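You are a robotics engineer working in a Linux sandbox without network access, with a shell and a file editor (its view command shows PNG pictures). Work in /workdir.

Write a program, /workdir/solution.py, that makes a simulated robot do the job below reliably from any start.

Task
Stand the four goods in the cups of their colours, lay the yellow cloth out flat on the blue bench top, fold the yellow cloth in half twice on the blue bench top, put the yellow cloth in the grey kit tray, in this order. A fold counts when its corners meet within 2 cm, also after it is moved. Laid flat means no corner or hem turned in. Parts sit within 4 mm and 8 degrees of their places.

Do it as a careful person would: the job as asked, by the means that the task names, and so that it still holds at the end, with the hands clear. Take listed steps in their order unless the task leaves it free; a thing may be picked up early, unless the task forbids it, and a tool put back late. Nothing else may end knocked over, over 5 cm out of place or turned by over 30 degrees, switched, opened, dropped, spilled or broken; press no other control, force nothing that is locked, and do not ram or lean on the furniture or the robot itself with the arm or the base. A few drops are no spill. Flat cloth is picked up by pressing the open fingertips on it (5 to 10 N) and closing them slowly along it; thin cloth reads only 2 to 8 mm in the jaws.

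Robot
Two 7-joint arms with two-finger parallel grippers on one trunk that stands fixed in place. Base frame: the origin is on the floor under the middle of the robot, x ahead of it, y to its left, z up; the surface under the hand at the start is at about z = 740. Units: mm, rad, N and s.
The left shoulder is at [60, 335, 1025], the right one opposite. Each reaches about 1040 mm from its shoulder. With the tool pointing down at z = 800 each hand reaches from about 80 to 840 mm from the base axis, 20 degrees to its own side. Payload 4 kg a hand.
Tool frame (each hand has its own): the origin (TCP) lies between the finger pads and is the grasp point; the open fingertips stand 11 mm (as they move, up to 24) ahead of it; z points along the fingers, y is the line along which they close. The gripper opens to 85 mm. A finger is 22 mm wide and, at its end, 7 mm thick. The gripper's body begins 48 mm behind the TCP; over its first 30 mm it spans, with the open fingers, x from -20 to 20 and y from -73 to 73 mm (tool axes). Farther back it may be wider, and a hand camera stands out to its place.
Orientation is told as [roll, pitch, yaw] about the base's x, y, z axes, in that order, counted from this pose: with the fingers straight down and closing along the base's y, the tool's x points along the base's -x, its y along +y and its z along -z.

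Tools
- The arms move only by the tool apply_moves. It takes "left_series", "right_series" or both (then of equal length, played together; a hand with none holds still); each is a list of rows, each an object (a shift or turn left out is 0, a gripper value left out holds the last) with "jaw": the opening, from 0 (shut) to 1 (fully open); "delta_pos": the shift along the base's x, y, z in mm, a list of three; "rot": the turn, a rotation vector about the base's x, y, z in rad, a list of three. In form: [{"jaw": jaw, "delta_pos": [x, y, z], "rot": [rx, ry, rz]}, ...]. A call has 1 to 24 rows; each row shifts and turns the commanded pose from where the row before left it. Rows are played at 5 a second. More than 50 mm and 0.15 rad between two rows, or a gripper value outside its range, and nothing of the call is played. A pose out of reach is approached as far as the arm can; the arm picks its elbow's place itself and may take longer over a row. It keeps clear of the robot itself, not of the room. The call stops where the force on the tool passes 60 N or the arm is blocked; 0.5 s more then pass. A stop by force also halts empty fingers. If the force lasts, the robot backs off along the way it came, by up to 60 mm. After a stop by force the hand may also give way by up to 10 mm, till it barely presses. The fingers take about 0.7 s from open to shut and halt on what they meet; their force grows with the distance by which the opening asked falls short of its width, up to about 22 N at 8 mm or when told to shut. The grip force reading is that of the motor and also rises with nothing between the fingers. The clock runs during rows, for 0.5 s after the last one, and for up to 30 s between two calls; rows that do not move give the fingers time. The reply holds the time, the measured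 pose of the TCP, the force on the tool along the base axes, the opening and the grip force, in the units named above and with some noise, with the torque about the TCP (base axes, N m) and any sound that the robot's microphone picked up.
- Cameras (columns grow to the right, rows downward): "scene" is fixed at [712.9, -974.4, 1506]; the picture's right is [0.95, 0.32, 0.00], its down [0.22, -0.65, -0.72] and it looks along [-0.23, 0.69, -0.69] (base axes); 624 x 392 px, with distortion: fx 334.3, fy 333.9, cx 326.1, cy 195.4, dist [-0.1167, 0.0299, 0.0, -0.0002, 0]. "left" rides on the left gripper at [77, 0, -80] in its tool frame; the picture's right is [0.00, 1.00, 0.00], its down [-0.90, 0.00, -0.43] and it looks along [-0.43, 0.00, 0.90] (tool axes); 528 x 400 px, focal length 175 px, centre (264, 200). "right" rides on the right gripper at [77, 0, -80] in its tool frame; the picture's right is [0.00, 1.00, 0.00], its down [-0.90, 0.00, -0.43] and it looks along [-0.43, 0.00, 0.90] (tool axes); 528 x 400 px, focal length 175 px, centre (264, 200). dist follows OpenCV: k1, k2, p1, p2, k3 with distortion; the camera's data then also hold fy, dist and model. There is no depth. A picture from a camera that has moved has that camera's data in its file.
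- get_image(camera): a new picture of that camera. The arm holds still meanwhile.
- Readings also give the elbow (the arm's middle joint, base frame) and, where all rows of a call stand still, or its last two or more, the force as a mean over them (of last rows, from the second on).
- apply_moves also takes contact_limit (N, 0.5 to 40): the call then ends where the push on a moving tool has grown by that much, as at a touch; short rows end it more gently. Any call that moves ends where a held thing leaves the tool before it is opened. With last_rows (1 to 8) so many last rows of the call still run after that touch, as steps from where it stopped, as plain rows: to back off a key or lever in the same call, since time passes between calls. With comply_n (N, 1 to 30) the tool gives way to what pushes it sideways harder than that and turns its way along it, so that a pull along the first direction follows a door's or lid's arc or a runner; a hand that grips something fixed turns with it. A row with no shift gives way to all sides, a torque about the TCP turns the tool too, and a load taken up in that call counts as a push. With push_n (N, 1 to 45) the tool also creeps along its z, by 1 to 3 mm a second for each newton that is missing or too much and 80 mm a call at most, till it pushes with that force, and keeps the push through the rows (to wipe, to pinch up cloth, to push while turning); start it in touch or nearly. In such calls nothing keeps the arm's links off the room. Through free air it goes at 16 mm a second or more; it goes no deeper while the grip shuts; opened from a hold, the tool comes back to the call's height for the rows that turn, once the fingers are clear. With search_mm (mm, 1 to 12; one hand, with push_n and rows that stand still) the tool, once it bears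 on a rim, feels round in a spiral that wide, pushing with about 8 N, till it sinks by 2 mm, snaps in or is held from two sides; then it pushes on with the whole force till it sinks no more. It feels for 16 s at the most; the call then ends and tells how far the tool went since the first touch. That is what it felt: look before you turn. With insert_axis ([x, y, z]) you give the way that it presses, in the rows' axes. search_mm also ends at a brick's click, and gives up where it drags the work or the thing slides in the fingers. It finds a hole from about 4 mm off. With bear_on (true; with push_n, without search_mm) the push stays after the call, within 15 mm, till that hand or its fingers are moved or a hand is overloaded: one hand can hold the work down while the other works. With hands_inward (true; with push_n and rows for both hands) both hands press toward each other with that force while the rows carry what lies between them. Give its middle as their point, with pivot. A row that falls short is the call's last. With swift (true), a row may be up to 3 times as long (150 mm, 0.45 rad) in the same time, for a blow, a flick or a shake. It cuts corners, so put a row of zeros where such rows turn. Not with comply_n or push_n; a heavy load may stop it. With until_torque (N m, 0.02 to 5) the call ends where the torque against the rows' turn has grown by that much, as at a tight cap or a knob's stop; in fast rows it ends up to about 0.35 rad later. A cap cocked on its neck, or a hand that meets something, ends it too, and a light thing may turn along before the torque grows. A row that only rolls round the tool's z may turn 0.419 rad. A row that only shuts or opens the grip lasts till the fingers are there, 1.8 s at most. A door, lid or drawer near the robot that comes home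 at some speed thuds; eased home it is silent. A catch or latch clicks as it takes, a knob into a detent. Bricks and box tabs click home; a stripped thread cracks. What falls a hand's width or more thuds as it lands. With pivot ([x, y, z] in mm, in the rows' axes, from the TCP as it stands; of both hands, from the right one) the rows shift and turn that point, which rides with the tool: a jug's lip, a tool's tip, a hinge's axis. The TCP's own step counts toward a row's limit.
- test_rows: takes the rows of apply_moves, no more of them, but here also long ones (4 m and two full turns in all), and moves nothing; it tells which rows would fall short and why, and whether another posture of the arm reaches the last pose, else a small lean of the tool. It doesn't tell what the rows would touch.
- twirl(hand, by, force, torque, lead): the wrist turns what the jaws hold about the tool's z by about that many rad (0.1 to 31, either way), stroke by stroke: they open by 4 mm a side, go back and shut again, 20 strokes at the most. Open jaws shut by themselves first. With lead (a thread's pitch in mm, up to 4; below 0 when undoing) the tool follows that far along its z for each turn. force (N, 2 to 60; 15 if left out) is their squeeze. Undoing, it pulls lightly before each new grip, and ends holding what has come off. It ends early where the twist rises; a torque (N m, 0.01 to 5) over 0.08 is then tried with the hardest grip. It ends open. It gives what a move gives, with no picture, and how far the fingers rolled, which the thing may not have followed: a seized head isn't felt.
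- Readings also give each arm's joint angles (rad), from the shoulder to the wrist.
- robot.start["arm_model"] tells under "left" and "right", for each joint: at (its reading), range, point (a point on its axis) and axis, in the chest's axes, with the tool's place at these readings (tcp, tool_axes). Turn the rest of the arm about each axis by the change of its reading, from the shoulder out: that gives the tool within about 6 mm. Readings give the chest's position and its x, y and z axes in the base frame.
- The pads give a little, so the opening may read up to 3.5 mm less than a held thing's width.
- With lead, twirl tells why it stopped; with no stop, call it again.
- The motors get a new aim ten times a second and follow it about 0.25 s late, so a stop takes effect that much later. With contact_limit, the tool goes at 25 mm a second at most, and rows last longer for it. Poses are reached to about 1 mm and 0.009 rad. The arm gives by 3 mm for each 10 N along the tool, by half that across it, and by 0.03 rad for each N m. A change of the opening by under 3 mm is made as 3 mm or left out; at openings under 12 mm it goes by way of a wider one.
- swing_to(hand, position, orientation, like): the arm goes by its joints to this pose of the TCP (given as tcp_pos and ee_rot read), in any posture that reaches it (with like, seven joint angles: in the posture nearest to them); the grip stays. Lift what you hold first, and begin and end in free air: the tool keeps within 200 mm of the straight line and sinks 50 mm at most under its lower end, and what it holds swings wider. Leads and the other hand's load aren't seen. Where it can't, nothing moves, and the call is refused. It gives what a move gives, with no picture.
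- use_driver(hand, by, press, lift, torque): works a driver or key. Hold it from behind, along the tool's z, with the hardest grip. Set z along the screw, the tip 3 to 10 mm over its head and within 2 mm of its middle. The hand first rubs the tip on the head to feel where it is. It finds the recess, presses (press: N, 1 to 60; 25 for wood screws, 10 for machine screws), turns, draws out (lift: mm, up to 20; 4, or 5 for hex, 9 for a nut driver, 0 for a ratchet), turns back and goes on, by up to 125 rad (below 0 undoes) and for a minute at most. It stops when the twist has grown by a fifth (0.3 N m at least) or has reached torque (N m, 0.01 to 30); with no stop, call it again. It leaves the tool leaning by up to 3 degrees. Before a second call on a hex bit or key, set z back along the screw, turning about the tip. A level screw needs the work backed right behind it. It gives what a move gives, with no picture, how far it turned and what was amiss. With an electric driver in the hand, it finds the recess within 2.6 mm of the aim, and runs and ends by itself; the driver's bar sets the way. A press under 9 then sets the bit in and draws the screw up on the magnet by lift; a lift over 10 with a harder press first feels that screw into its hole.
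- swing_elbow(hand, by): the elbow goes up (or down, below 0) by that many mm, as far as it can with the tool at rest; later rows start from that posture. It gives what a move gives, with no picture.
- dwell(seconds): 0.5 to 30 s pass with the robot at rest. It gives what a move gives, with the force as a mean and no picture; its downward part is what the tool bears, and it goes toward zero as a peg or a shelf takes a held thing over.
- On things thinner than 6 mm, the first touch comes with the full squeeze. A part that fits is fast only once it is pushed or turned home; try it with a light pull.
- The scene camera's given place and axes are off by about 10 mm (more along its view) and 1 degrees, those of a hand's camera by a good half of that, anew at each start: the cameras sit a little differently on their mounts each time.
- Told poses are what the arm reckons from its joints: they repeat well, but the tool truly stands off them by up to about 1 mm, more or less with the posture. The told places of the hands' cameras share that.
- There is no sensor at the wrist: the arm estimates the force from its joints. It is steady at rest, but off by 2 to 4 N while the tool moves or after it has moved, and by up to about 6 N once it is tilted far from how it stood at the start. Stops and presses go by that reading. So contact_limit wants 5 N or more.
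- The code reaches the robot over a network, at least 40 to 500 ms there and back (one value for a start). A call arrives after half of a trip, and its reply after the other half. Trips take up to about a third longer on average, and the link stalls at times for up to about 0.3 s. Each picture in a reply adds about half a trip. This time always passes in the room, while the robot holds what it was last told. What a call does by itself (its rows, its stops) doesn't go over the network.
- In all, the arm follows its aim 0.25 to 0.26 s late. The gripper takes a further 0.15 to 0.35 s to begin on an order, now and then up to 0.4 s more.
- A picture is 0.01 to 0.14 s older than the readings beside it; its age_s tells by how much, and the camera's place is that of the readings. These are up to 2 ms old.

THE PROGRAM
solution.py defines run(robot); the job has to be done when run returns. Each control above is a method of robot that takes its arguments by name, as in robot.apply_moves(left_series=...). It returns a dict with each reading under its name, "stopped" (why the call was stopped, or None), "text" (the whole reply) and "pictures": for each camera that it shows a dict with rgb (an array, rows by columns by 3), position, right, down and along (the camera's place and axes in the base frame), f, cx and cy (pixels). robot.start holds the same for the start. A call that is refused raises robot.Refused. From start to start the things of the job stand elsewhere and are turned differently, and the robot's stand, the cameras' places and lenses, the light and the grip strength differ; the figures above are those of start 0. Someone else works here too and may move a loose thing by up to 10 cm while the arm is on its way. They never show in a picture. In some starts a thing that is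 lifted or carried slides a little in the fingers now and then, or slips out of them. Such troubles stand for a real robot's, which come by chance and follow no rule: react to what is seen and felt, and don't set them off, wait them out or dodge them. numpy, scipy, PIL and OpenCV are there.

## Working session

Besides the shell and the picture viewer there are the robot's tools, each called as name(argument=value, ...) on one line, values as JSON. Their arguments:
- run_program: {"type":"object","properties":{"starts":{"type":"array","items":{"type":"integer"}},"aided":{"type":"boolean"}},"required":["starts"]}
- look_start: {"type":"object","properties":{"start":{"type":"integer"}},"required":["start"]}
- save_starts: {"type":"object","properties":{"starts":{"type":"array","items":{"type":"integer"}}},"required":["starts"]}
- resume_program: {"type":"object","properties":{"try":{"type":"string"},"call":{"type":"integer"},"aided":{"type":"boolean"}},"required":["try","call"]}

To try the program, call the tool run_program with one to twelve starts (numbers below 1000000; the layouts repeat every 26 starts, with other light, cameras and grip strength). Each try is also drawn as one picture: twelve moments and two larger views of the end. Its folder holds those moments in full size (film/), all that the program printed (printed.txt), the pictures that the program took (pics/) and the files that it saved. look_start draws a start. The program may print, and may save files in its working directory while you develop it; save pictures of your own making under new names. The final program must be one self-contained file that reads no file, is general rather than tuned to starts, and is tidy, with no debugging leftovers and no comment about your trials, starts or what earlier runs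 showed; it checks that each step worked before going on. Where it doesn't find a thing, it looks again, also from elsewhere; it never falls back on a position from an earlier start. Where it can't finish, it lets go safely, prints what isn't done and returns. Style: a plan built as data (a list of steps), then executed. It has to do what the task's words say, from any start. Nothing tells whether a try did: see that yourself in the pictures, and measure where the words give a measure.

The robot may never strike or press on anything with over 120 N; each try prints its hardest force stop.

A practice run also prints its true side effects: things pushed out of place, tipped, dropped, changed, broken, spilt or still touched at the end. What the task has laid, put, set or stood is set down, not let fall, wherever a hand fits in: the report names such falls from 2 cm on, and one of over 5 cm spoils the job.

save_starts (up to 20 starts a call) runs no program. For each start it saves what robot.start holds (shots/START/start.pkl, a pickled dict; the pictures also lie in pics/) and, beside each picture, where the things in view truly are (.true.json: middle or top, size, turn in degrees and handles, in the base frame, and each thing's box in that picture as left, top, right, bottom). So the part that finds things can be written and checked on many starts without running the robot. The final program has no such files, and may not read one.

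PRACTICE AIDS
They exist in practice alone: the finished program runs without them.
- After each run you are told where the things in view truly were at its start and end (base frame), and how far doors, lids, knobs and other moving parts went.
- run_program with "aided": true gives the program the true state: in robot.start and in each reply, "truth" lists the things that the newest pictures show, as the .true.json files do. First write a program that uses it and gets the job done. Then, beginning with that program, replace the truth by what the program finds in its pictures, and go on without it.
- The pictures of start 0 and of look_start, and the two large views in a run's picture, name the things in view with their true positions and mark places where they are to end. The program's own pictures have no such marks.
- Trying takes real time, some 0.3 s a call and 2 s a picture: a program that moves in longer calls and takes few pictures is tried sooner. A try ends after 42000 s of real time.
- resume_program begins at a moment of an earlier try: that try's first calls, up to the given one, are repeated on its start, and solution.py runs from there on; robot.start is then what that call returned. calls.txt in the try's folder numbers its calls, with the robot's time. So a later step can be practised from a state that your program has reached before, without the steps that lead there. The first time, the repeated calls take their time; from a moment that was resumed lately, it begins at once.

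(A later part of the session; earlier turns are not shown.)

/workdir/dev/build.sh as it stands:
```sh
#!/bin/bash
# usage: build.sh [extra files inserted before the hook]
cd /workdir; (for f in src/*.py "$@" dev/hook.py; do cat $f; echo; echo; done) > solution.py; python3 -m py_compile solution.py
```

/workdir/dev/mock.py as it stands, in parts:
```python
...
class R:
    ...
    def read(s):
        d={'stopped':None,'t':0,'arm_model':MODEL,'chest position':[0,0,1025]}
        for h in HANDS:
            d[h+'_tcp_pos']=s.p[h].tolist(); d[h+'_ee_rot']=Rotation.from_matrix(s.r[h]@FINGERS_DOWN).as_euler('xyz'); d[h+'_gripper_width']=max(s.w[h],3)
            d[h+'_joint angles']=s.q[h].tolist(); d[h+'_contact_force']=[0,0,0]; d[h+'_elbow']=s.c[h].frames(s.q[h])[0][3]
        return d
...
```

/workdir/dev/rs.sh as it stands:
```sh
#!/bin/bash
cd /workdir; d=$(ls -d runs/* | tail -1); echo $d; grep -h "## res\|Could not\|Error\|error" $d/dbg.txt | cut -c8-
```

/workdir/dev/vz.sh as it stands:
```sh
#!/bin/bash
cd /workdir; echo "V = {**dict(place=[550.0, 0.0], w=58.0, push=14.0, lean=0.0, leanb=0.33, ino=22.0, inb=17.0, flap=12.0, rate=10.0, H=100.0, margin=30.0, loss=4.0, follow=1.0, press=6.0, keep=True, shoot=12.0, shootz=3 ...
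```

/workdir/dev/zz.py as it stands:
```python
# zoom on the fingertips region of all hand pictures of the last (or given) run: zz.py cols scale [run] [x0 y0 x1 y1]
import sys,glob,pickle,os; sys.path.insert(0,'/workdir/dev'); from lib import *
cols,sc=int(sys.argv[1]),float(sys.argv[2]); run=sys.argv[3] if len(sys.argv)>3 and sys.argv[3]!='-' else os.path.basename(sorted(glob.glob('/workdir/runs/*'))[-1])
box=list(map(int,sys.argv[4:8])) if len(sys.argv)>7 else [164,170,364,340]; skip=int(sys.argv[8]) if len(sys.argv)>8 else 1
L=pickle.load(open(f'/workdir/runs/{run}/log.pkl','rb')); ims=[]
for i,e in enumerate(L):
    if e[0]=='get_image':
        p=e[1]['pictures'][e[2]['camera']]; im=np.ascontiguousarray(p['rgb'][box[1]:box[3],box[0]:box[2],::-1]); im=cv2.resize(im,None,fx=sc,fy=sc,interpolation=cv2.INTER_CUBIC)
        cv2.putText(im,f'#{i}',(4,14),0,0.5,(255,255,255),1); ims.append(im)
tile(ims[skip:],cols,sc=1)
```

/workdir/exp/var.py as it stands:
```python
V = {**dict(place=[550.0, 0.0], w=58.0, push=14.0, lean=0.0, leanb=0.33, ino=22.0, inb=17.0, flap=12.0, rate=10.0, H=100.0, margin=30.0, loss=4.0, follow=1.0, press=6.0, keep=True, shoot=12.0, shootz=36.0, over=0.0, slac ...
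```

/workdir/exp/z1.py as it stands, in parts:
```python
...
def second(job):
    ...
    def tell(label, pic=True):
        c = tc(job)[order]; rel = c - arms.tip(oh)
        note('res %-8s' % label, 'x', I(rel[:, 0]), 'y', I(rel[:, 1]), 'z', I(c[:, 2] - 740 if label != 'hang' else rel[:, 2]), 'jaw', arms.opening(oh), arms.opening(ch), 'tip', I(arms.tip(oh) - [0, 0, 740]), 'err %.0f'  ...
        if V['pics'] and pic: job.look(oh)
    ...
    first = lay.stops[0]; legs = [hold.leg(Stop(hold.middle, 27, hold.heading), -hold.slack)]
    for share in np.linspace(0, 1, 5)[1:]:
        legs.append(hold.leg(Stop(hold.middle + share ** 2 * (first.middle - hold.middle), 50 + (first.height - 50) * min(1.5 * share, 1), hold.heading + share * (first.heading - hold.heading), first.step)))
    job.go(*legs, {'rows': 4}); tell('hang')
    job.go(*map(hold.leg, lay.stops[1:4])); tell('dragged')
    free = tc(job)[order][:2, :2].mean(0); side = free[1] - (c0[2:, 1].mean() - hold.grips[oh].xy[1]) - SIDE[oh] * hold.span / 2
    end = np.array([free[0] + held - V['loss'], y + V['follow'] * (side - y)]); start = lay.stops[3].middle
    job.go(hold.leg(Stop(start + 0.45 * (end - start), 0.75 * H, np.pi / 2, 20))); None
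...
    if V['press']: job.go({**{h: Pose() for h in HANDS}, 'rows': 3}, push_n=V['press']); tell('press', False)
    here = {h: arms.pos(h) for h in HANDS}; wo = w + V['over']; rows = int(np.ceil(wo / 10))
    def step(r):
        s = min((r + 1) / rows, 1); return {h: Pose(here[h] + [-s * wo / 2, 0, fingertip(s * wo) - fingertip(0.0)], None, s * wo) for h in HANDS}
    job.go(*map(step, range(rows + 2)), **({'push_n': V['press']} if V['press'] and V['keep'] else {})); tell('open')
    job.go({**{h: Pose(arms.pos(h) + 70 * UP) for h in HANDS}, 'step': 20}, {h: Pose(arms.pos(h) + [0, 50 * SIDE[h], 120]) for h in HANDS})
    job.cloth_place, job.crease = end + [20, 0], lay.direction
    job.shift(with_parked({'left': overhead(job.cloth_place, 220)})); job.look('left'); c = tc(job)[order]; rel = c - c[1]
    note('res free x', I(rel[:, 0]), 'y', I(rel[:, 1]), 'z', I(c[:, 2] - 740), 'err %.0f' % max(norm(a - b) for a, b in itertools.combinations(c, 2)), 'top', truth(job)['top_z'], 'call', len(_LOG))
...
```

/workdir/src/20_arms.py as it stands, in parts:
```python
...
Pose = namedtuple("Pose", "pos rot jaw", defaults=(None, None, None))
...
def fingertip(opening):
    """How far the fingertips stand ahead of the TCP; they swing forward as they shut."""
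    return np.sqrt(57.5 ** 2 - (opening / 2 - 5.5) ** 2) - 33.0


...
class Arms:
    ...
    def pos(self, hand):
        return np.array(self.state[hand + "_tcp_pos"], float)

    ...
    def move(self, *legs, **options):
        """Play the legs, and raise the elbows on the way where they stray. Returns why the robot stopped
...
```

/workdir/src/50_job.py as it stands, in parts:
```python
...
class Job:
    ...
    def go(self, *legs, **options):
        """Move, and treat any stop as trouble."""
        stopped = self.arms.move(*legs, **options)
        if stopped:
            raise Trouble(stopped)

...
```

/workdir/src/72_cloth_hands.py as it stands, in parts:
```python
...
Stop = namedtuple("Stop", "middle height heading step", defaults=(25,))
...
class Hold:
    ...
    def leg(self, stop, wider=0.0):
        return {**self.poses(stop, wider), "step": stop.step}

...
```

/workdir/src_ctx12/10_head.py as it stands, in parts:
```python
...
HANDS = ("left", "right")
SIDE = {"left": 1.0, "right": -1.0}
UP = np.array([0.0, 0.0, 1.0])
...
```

```bash
cd /workdir; dev/rs.sh; python3 dev/zz.py 4 0.9 - 64 40 464 360 1
```

```text
runs/071_start106
comfort 23.16 left corners [[706.0, 76.0, 750.0], [709.0, 77.0, 743.0], [397.0, 66.0, 741.0], [396.0, 67.0, 742.0]]
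touch    x 262 265 -47 -48 y  26  27  16  17 z  10   3   1   3 jaw 58.80 59.70 tip 444  50   2 err 313 call 6
shut     x 230 234 -25 -25 y  28  29  17  20 z  10   3   1   3 jaw 4.40 8.80 tip 476  48   2 err 259 call 7
hang     x  -6 -25 -14 -18 y  24  26  16  20 z -235 -238 -25 -21 jaw 4.10 8.80 tip 264  57 257 err 217 call 9
dragged  x -180 -188 -13 -17 y  35  30  17  21 z   1   8  74  78 jaw 4.10 8.80 tip 537  54 100 err 187 call 11
back     x -126 -134 -10 -16 y  29  24  17  21 z   1   9  49  54 jaw 4.10 8.80 tip 483  60  75 err 130 call 13
down     x -62 -70   5 -16 y  20  16  16  18 z   1  10   4   2 jaw 4.10 8.80 tip 418  68  13 err 75 call 15
open     x -40 -48  24   9 y  19  14  16  19 z   1   8   4   5 jaw 58.00 58.50 tip 390  68  10 err 72 call 18
free x   7   0  71  56 y   5   0   2   5 z   1  11   4   5 err 71 top 771.00 call 22
```

View /workdir/view/a.png

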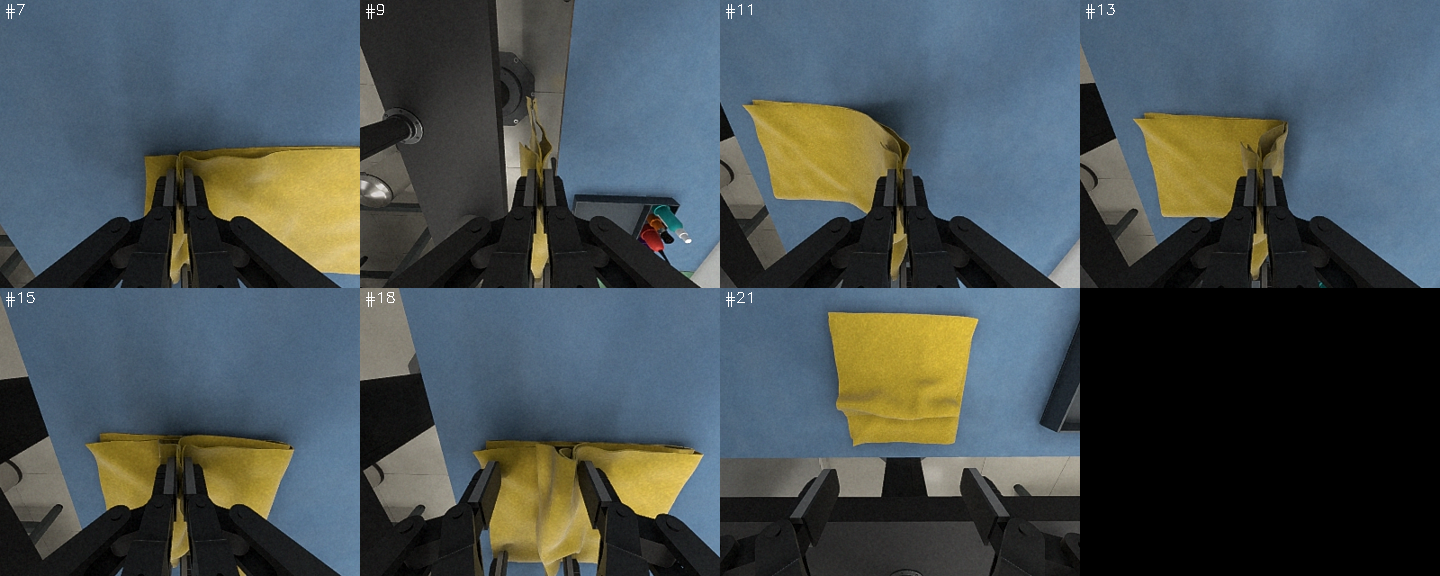

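```bash
cd /workdir
python3 - <<'E'
s=open('exp/z1.py').read()
s=s.replace("job.go(hold.leg(Stop(start + 0.85 * (end - start), 0.35 * H, np.pi / 2, 20)), hold.leg(Stop(end, 12, np.pi / 2, 12)), {}); tell('down')",
"job.go(hold.leg(Stop(end - [V['shoot'], 0], V['shootz'], np.pi / 2, 20)), {}); tell('over')\n    job.go(hold.leg(Stop(end, 12, np.pi / 2, 8)), {}); tell('down')")
s=s.replace("job.go({**{h: Pose() for h in HANDS}, 'rows': 2}, push_n=V['press'])","job.go({**{h: Pose() for h in HANDS}, 'rows': 3}, push_n=V['press']); tell('press', False)")
s=s.replace("tell('back')","None")
open('exp/z1.py','w').write(s)
E
sed -i 's/keep=False/keep=True, shoot=12.0, shootz=36.0/; s/press=5.0/press=6.0/' dev/vz.sh; dev/vz.sh ""; echo built
```

```text
built
```

resume_program(try="055_start106", call=225, aided=true)

```text
start 106: the program ran to its end; ended at 463 s after 22 calls; force stops 0; side effects: none; picture: runs/072_start106/film.png
truly, at the start (base frame, mm): teal spray bottle middle [706.0, -3.0, 794.0], turned -160.0 degrees; orange keyboard brush middle [465.0, -101.0, 779.0], turned 68.0 degrees; red air blower middle [715.0, -242.0, 796.0], turned 25.0 degrees; purple swab tube middle [556.0, -35.0, 786.0], turned 19.0 degrees; yellow cloth middle [611.0, 158.0, 766.0], its own corners [[584.0, 125.0, 741.0], [682.0, 102.0, 741.0], [579.0, 91.0, 774.0], [604.0, 272.0, 742.0]], 19% lying open; blue bench top top [605.0, -5.0, 740.0], turned -90.0 degrees; grey kit tray top [479.0, -295.0, 744.0], turned -90.0 degrees; grey kit tray middle [515.0, -295.0, 755.0], turned -90.0 degrees
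truly, at the end (base frame, mm): teal spray bottle middle [622.0, -216.0, 798.0], turned 25.0 degrees; orange keyboard brush middle [622.0, -267.0, 783.0], turned 45.0 degrees; red air blower middle [622.0, -320.0, 800.0], turned -146.0 degrees; purple swab tube middle [621.0, -376.0, 790.0], turned -22.0 degrees; yellow cloth middle [422.0, 8.0, 747.0], its own corners [[347.0, 77.0, 750.0], [362.0, 90.0, 741.0], [378.0, 89.0, 743.0], [405.0, 83.0, 743.0]], 25% lying open; blue bench top top [605.0, -5.0, 740.0], turned -90.0 degrees; grey kit tray top [479.0, -295.0, 744.0], turned -90.0 degrees; grey kit tray middle [515.0, -295.0, 755.0], turned -90.0 degrees; red scrap tray middle [585.0, -770.0, 754.0], turned -90.0 degrees
```

```bash
cd /workdir; dev/rs.sh | tail -n +5; python3 dev/zz.py 4 1.2 - 124 60 404 280 4
```

```text
hang     x   1 -18  -3 -15 y  18  -1  17  21 z -237 -250 -28 -22 jaw 3.60 4.10 tip 266  57 257 err 229 call 9
dragged  x -175 -189  -4 -15 y  35  21  18  22 z   1   9  73  79 jaw 3.60 4.10 tip 536  55 100 err 196 call 11
over     x -47 -62  -2 -16 y  24  10  18  21 z   1   9   8  15 jaw 3.60 4.10 tip 408  66  36 err 61 call 14
down     x -59 -73 -19 -25 y  26  12  19  21 z   1  10   3   9 jaw 4.10 4.10 tip 420  64  14 err 55 call 16
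press    x -59 -73 -19 -26 y  26  12  19  21 z   1  10   3   9 jaw 4.10 4.10 tip 420  64  14 err 55 call 18
open     x -30 -45  13 -14 y  25  11  18  23 z   1   9   3   3 jaw 58.50 68.00 tip 391  65  11 err 59 call 19
d not exp: stopped in row 3 (right hand): the held thing left the tool; the commanded pose is now the measured one.
```

View /workdir/view/a.png

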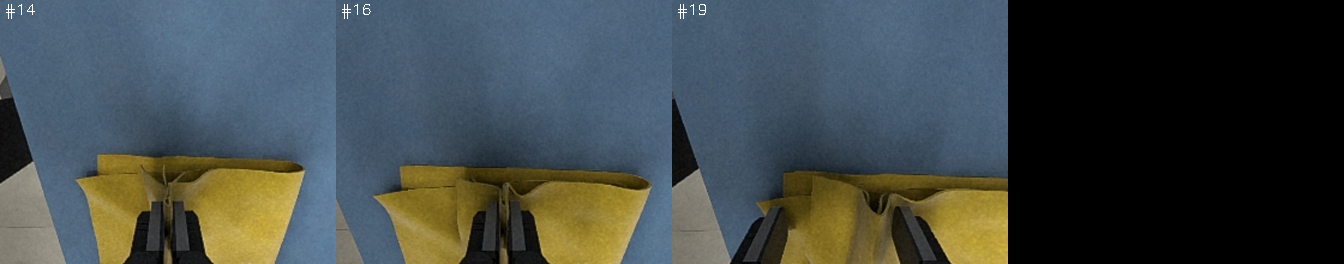

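```bash
cd /workdir; dev/rs.sh | sed -n 3,4p; grep -v "^##" runs/072_start106/dbg.txt | cut -c1-190 | sed -n 5,21p | grep -v get_image
```

```text
touch    x 262 265 -47 -48 y  25  26  15  16 z  10   3   1   3 jaw 58.80 59.70 tip 444  51   2 err 313 call 6
shut     x 233 237 -25 -26 y  27  28  14  18 z  10   3   1   3 jaw 6.00 6.80 tip 473  49   2 err 263 call 7
5 t433.0 mv2 {'push_n': 14.0} l[444, 51, 762] w58.8 F[0, 0, 12] e112 r[450, -71, 764] w59.7 F[-2, -4, 16] e-259 
6 t436.4 mv9 {'push_n': 14.0} l[473, 49, 767] w6.0 F[0, -3, 13] e118 r[479, -68, 769] w6.8 F[-4, 1, 16] e-255 
8 t440.7 mv17  l[266, 56, 1021] w3.6 F[1, -2, 0] e282 r[266, -64, 1019] w4.1 F[0, 2, -1] e-343 
10 t445.1 mv17  l[536, 55, 864] w3.6 F[0, -3, -2] e150 r[536, -62, 863] w4.1 F[-2, 1, -1] e-245 
12 t446.6 mv3  l[485, 58, 840] w3.6 F[2, -2, 0] e151 r[485, -58, 838] w4.1 F[-1, 1, -1] e-248 
13 t448.5 mv6  l[408, 66, 800] w3.6 F[1, -1, 0] e143 r[408, -50, 799] w4.1 F[0, 0, -2] e-245 
15 t450.5 mv5  l[420, 64, 778] w4.1 F[0, -1, 6] e135 r[420, -52, 776] w4.1 F[-2, -1, 1] e-245 
17 t452.0 mv3 {'push_n': 6.0} l[420, 64, 778] w4.1 F[0, -1, 6] e135 r[420, -50, 772] w4.1 F[-2, 1, 2] e-243 
18 t454.9 mv8 {'push_n': 6.0} l[391, 65, 770] w58.5 F[1, -1, 1] e131 r[391, -49, 763] w68.0 F[-1, 0, 3] e-247 
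20 t456.3 mv6  l[391, 65, 813] w58.5 F[0, -2, 0] e149 r[391, -48, 806] w58.5 F[-2, 1, -2] e-242 stopped in row 3 (right hand): the held thing left the tool; the commanded pose is now the mea
21 t458.4 mv4  l[391, 64, 895] w45.6 F[2, 0, 0] e184 r[391, -48, 897] w45.6 F[-1, 1, -2] e-258 
```

```bash
cd /workdir
python3 - <<'E'
s=open('exp/z1.py').read()
a=s.index("    if V['press']: job.go"); b=s.index("    job.cloth_place, job.crease = end")
s=s[:a]+'''    w0 = V['w0']; arms.move({**{h: Pose(arms.pos(h) + [-w0 / 2 + 2, 0, 0], None, w0) for h in HANDS}}, {}, {})
    arms.move({**{h: Pose() for h in HANDS}, 'rows': 6}, push_n=V['press']); tell('press')
    here = {h: arms.pos(h) for h in HANDS}; wo = w + V['over']; rows = int(np.ceil((wo - w0) / 8))
    def step(r):
        j = w0 + (wo - w0) * min((r + 1) / rows, 1); return {h: Pose(here[h] + [-(j - w0) / 2, 0, fingertip(j) - fingertip(w0)], None, j) for h in HANDS}
    arms.move(*map(step, range(rows + 2)), push_n=V['press']); tell('open')
    for _ in range(2):
        if not arms.move({**{h: Pose(arms.pos(h) + 70 * UP) for h in HANDS}, 'step': 20}, {h: Pose(arms.pos(h) + [0, 50 * SIDE[h], 120]) for h in HANDS}): break
'''+s[b:]
open('exp/z1.py','w').write(s)
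E
sed -i 's/keep=True/w0=14.0/' dev/vz.sh; dev/vz.sh "w=68.0, push=8.0, flap=6.0, shoot=15.0, shootz=45.0, press=7.0"; echo built
```

```text
built
```

resume_program(try="055_start106", call=225, aided=true)

```text
start 106: the program ran to its end; ended at 463 s after 24 calls; force stops 0; side effects: none; picture: runs/073_start106/film.png
truly, at the start (base frame, mm): teal spray bottle middle [706.0, -3.0, 794.0], turned -160.0 degrees; orange keyboard brush middle [465.0, -101.0, 779.0], turned 68.0 degrees; red air blower middle [715.0, -242.0, 796.0], turned 25.0 degrees; purple swab tube middle [556.0, -35.0, 786.0], turned 19.0 degrees; yellow cloth middle [611.0, 158.0, 766.0], its own corners [[584.0, 125.0, 741.0], [682.0, 102.0, 741.0], [579.0, 91.0, 774.0], [604.0, 272.0, 742.0]], 19% lying open; blue bench top top [605.0, -5.0, 740.0], turned -90.0 degrees; grey kit tray top [479.0, -295.0, 744.0], turned -90.0 degrees; grey kit tray middle [515.0, -295.0, 755.0], turned -90.0 degrees
truly, at the end (base frame, mm): teal spray bottle middle [622.0, -216.0, 798.0], turned 25.0 degrees; orange keyboard brush middle [622.0, -267.0, 783.0], turned 45.0 degrees; red air blower middle [622.0, -320.0, 800.0], turned -146.0 degrees; purple swab tube middle [621.0, -376.0, 790.0], turned -22.0 degrees; yellow cloth middle [409.0, -10.0, 747.0], its own corners [[327.0, 54.0, 744.0], [347.0, 70.0, 741.0], [342.0, 63.0, 744.0], [385.0, 55.0, 745.0]], 25% lying open; blue bench top top [605.0, -5.0, 740.0], turned -90.0 degrees; grey kit tray top [479.0, -295.0, 744.0], turned -90.0 degrees; grey kit tray middle [515.0, -295.0, 755.0], turned -90.0 degrees; red scrap tray middle [585.0, -770.0, 754.0], turned -90.0 degrees
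```

```bash
cd /workdir; dev/rs.sh | tail -n +3; python3 dev/zz.py 4 1.3 - 124 80 404 300 1
```

```text
touch    x 265 268 -44 -45 y  25  26  15  16 z  10   3   1   2 jaw 68.30 68.30 tip 441  51   3 err 313 call 6
shut     x 232 236 -14 -14 y  26  27  17  18 z  10   3   1   1 jaw 8.00 4.40 tip 474  50   2 err 250 call 7
hang     x  -8 -25  -6  -6 y  20   5  12  18 z -236 -254 -17 -12 jaw 7.70 4.40 tip 268  56 258 err 243 call 9
dragged  x -184 -202  -6  -6 y  14  -3  11  18 z   1   8  83  87 jaw 7.70 4.40 tip 532  56  99 err 212 call 11
over     x -45 -63  -5  -5 y  25   9  11  17 z   1   7  28  32 jaw 7.70 4.40 tip 393  45  44 err 64 call 14
down     x -61 -78 -15 -13 y  25   9  10  17 z   1  10   4   5 jaw 8.00 4.40 tip 409  45  11 err 66 call 16
press    x -57 -74 -14 -16 y  26  10  11  19 z   1  10   2   2 jaw 14.50 14.50 tip 405  44   6 err 61 call 19
open     x -30 -51   8 -35 y  26   9  11  19 z   1   1   4   2 jaw 68.90 69.20 tip 378  44   4 err 59 call 21
free x  20   0  58  15 y  16   0   1   9 z   1   4   5   4 err 58 top 770.00 call 25
```

View /workdir/view/a.png

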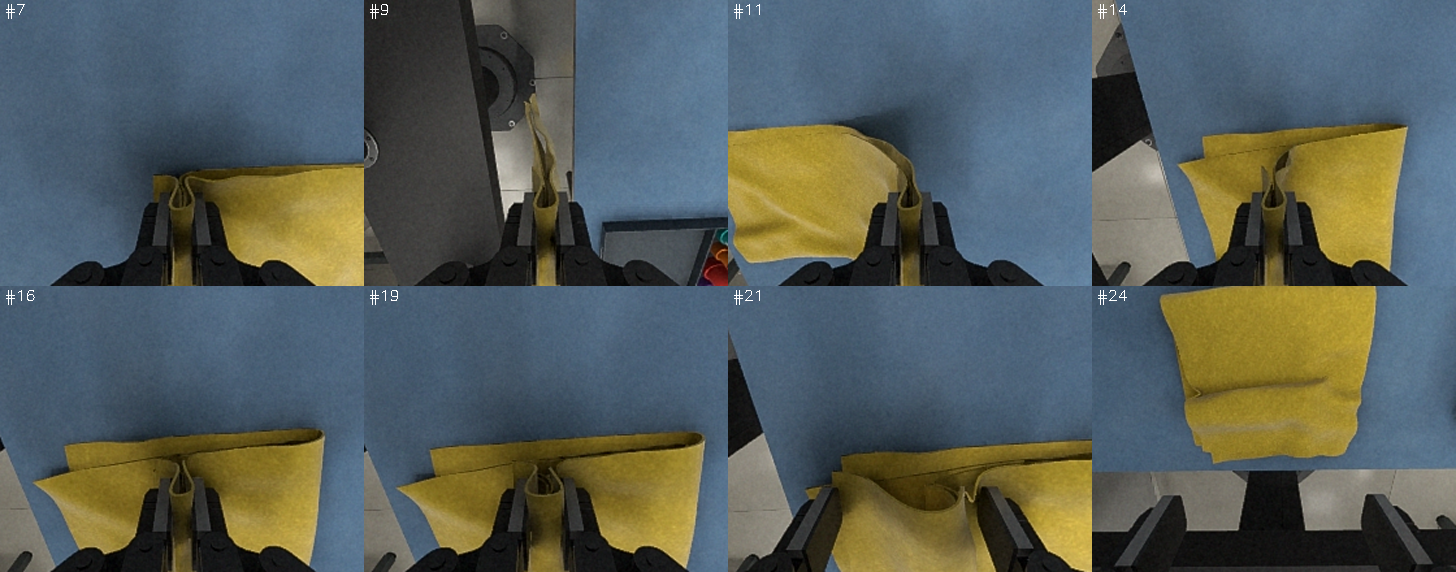

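```bash
cd /workdir; wc -l src/*.py; ls exp dev
```

```text
    65 src/10_head.py
   221 src/20_arms.py
   124 src/30_views.py
   186 src/40_scene.py
   168 src/45_goods_seen.py
   198 src/50_job.py
   106 src/60_goods.py
   166 src/62_goods_plan.py
   229 src/64_goods_move.py
   133 src/70_cloth_seen.py
   283 src/72_cloth_hands.py
   157 src/73_smooth.py
   179 src/74_spread.py
   124 src/76_fold.py
    43 src/90_plan.py
  2382 total
dev:
base0.py
build.sh
cal0.py
cal1.py
col0.py
crop.py
cstat.py
e_pic.pkl
e_tcp.pkl
fix005.pkl
folds.py
hook.py
ik.pkl
ik2.py
ikdata.py
ikfit.py
layouts.pkl
lib.py
lim.py
mkstate.py
mock.py
mont.py
pics.py
pleats.py
prof0.py
res.sh
rs.sh
seq.py
show.py
side.py
story.py
sum.sh
summ.py
t48.py
t49.py
t50.py
t51.py
t52.py
t53.py
t54.py
t55.py
t56.py
t57.py
t58.py
t59.py
t60.py
t61.py
t62.py
t63.py
t64.py
t65.py
t66.py
t67.py
t_blunt.py
t_cal.py
t_catch.py
t_comf.py
t_fallen.py
t_flat.py
t_hang.py
t_hang2.py
t_hover.py
t_kind.py
t_loc.py
t_match.py
t_out.py
t_pic.py
t_plan.py
t_pleat.py
t_policy.py
t_prof.py
t_sag.py
t_seat.py
t_slide.py
t_stage.py
t_stroke.py
t_tilt.py
t_tr.py
tile.py
tops.py
tr.py
var.sh
vc.sh
vd.sh
vp.sh
vp1.sh
vp2.sh
vp3.sh
vp4.sh
vs.sh
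vz.sh
worst.py
zoom.py
zz.py

exp:
base.py
c1.py
d1.py
dbg.py
e1.py
f2.py
m1.py
m2.py
m3.py
m4.py
m5.py
m6.py
p1.py
p2.py
p3.py
p4.py
pic.py
r0.py
r1.py
r2.py
r3.py
r4.py
r5.py
r6.py
r7.py
r8.py
r9.py
s1.py
s2.py
state.py
t1.py
v1.py
v2.py
v3.py
v4.py
v5.py
v6.py
v7.py
var.py
z1.py
```

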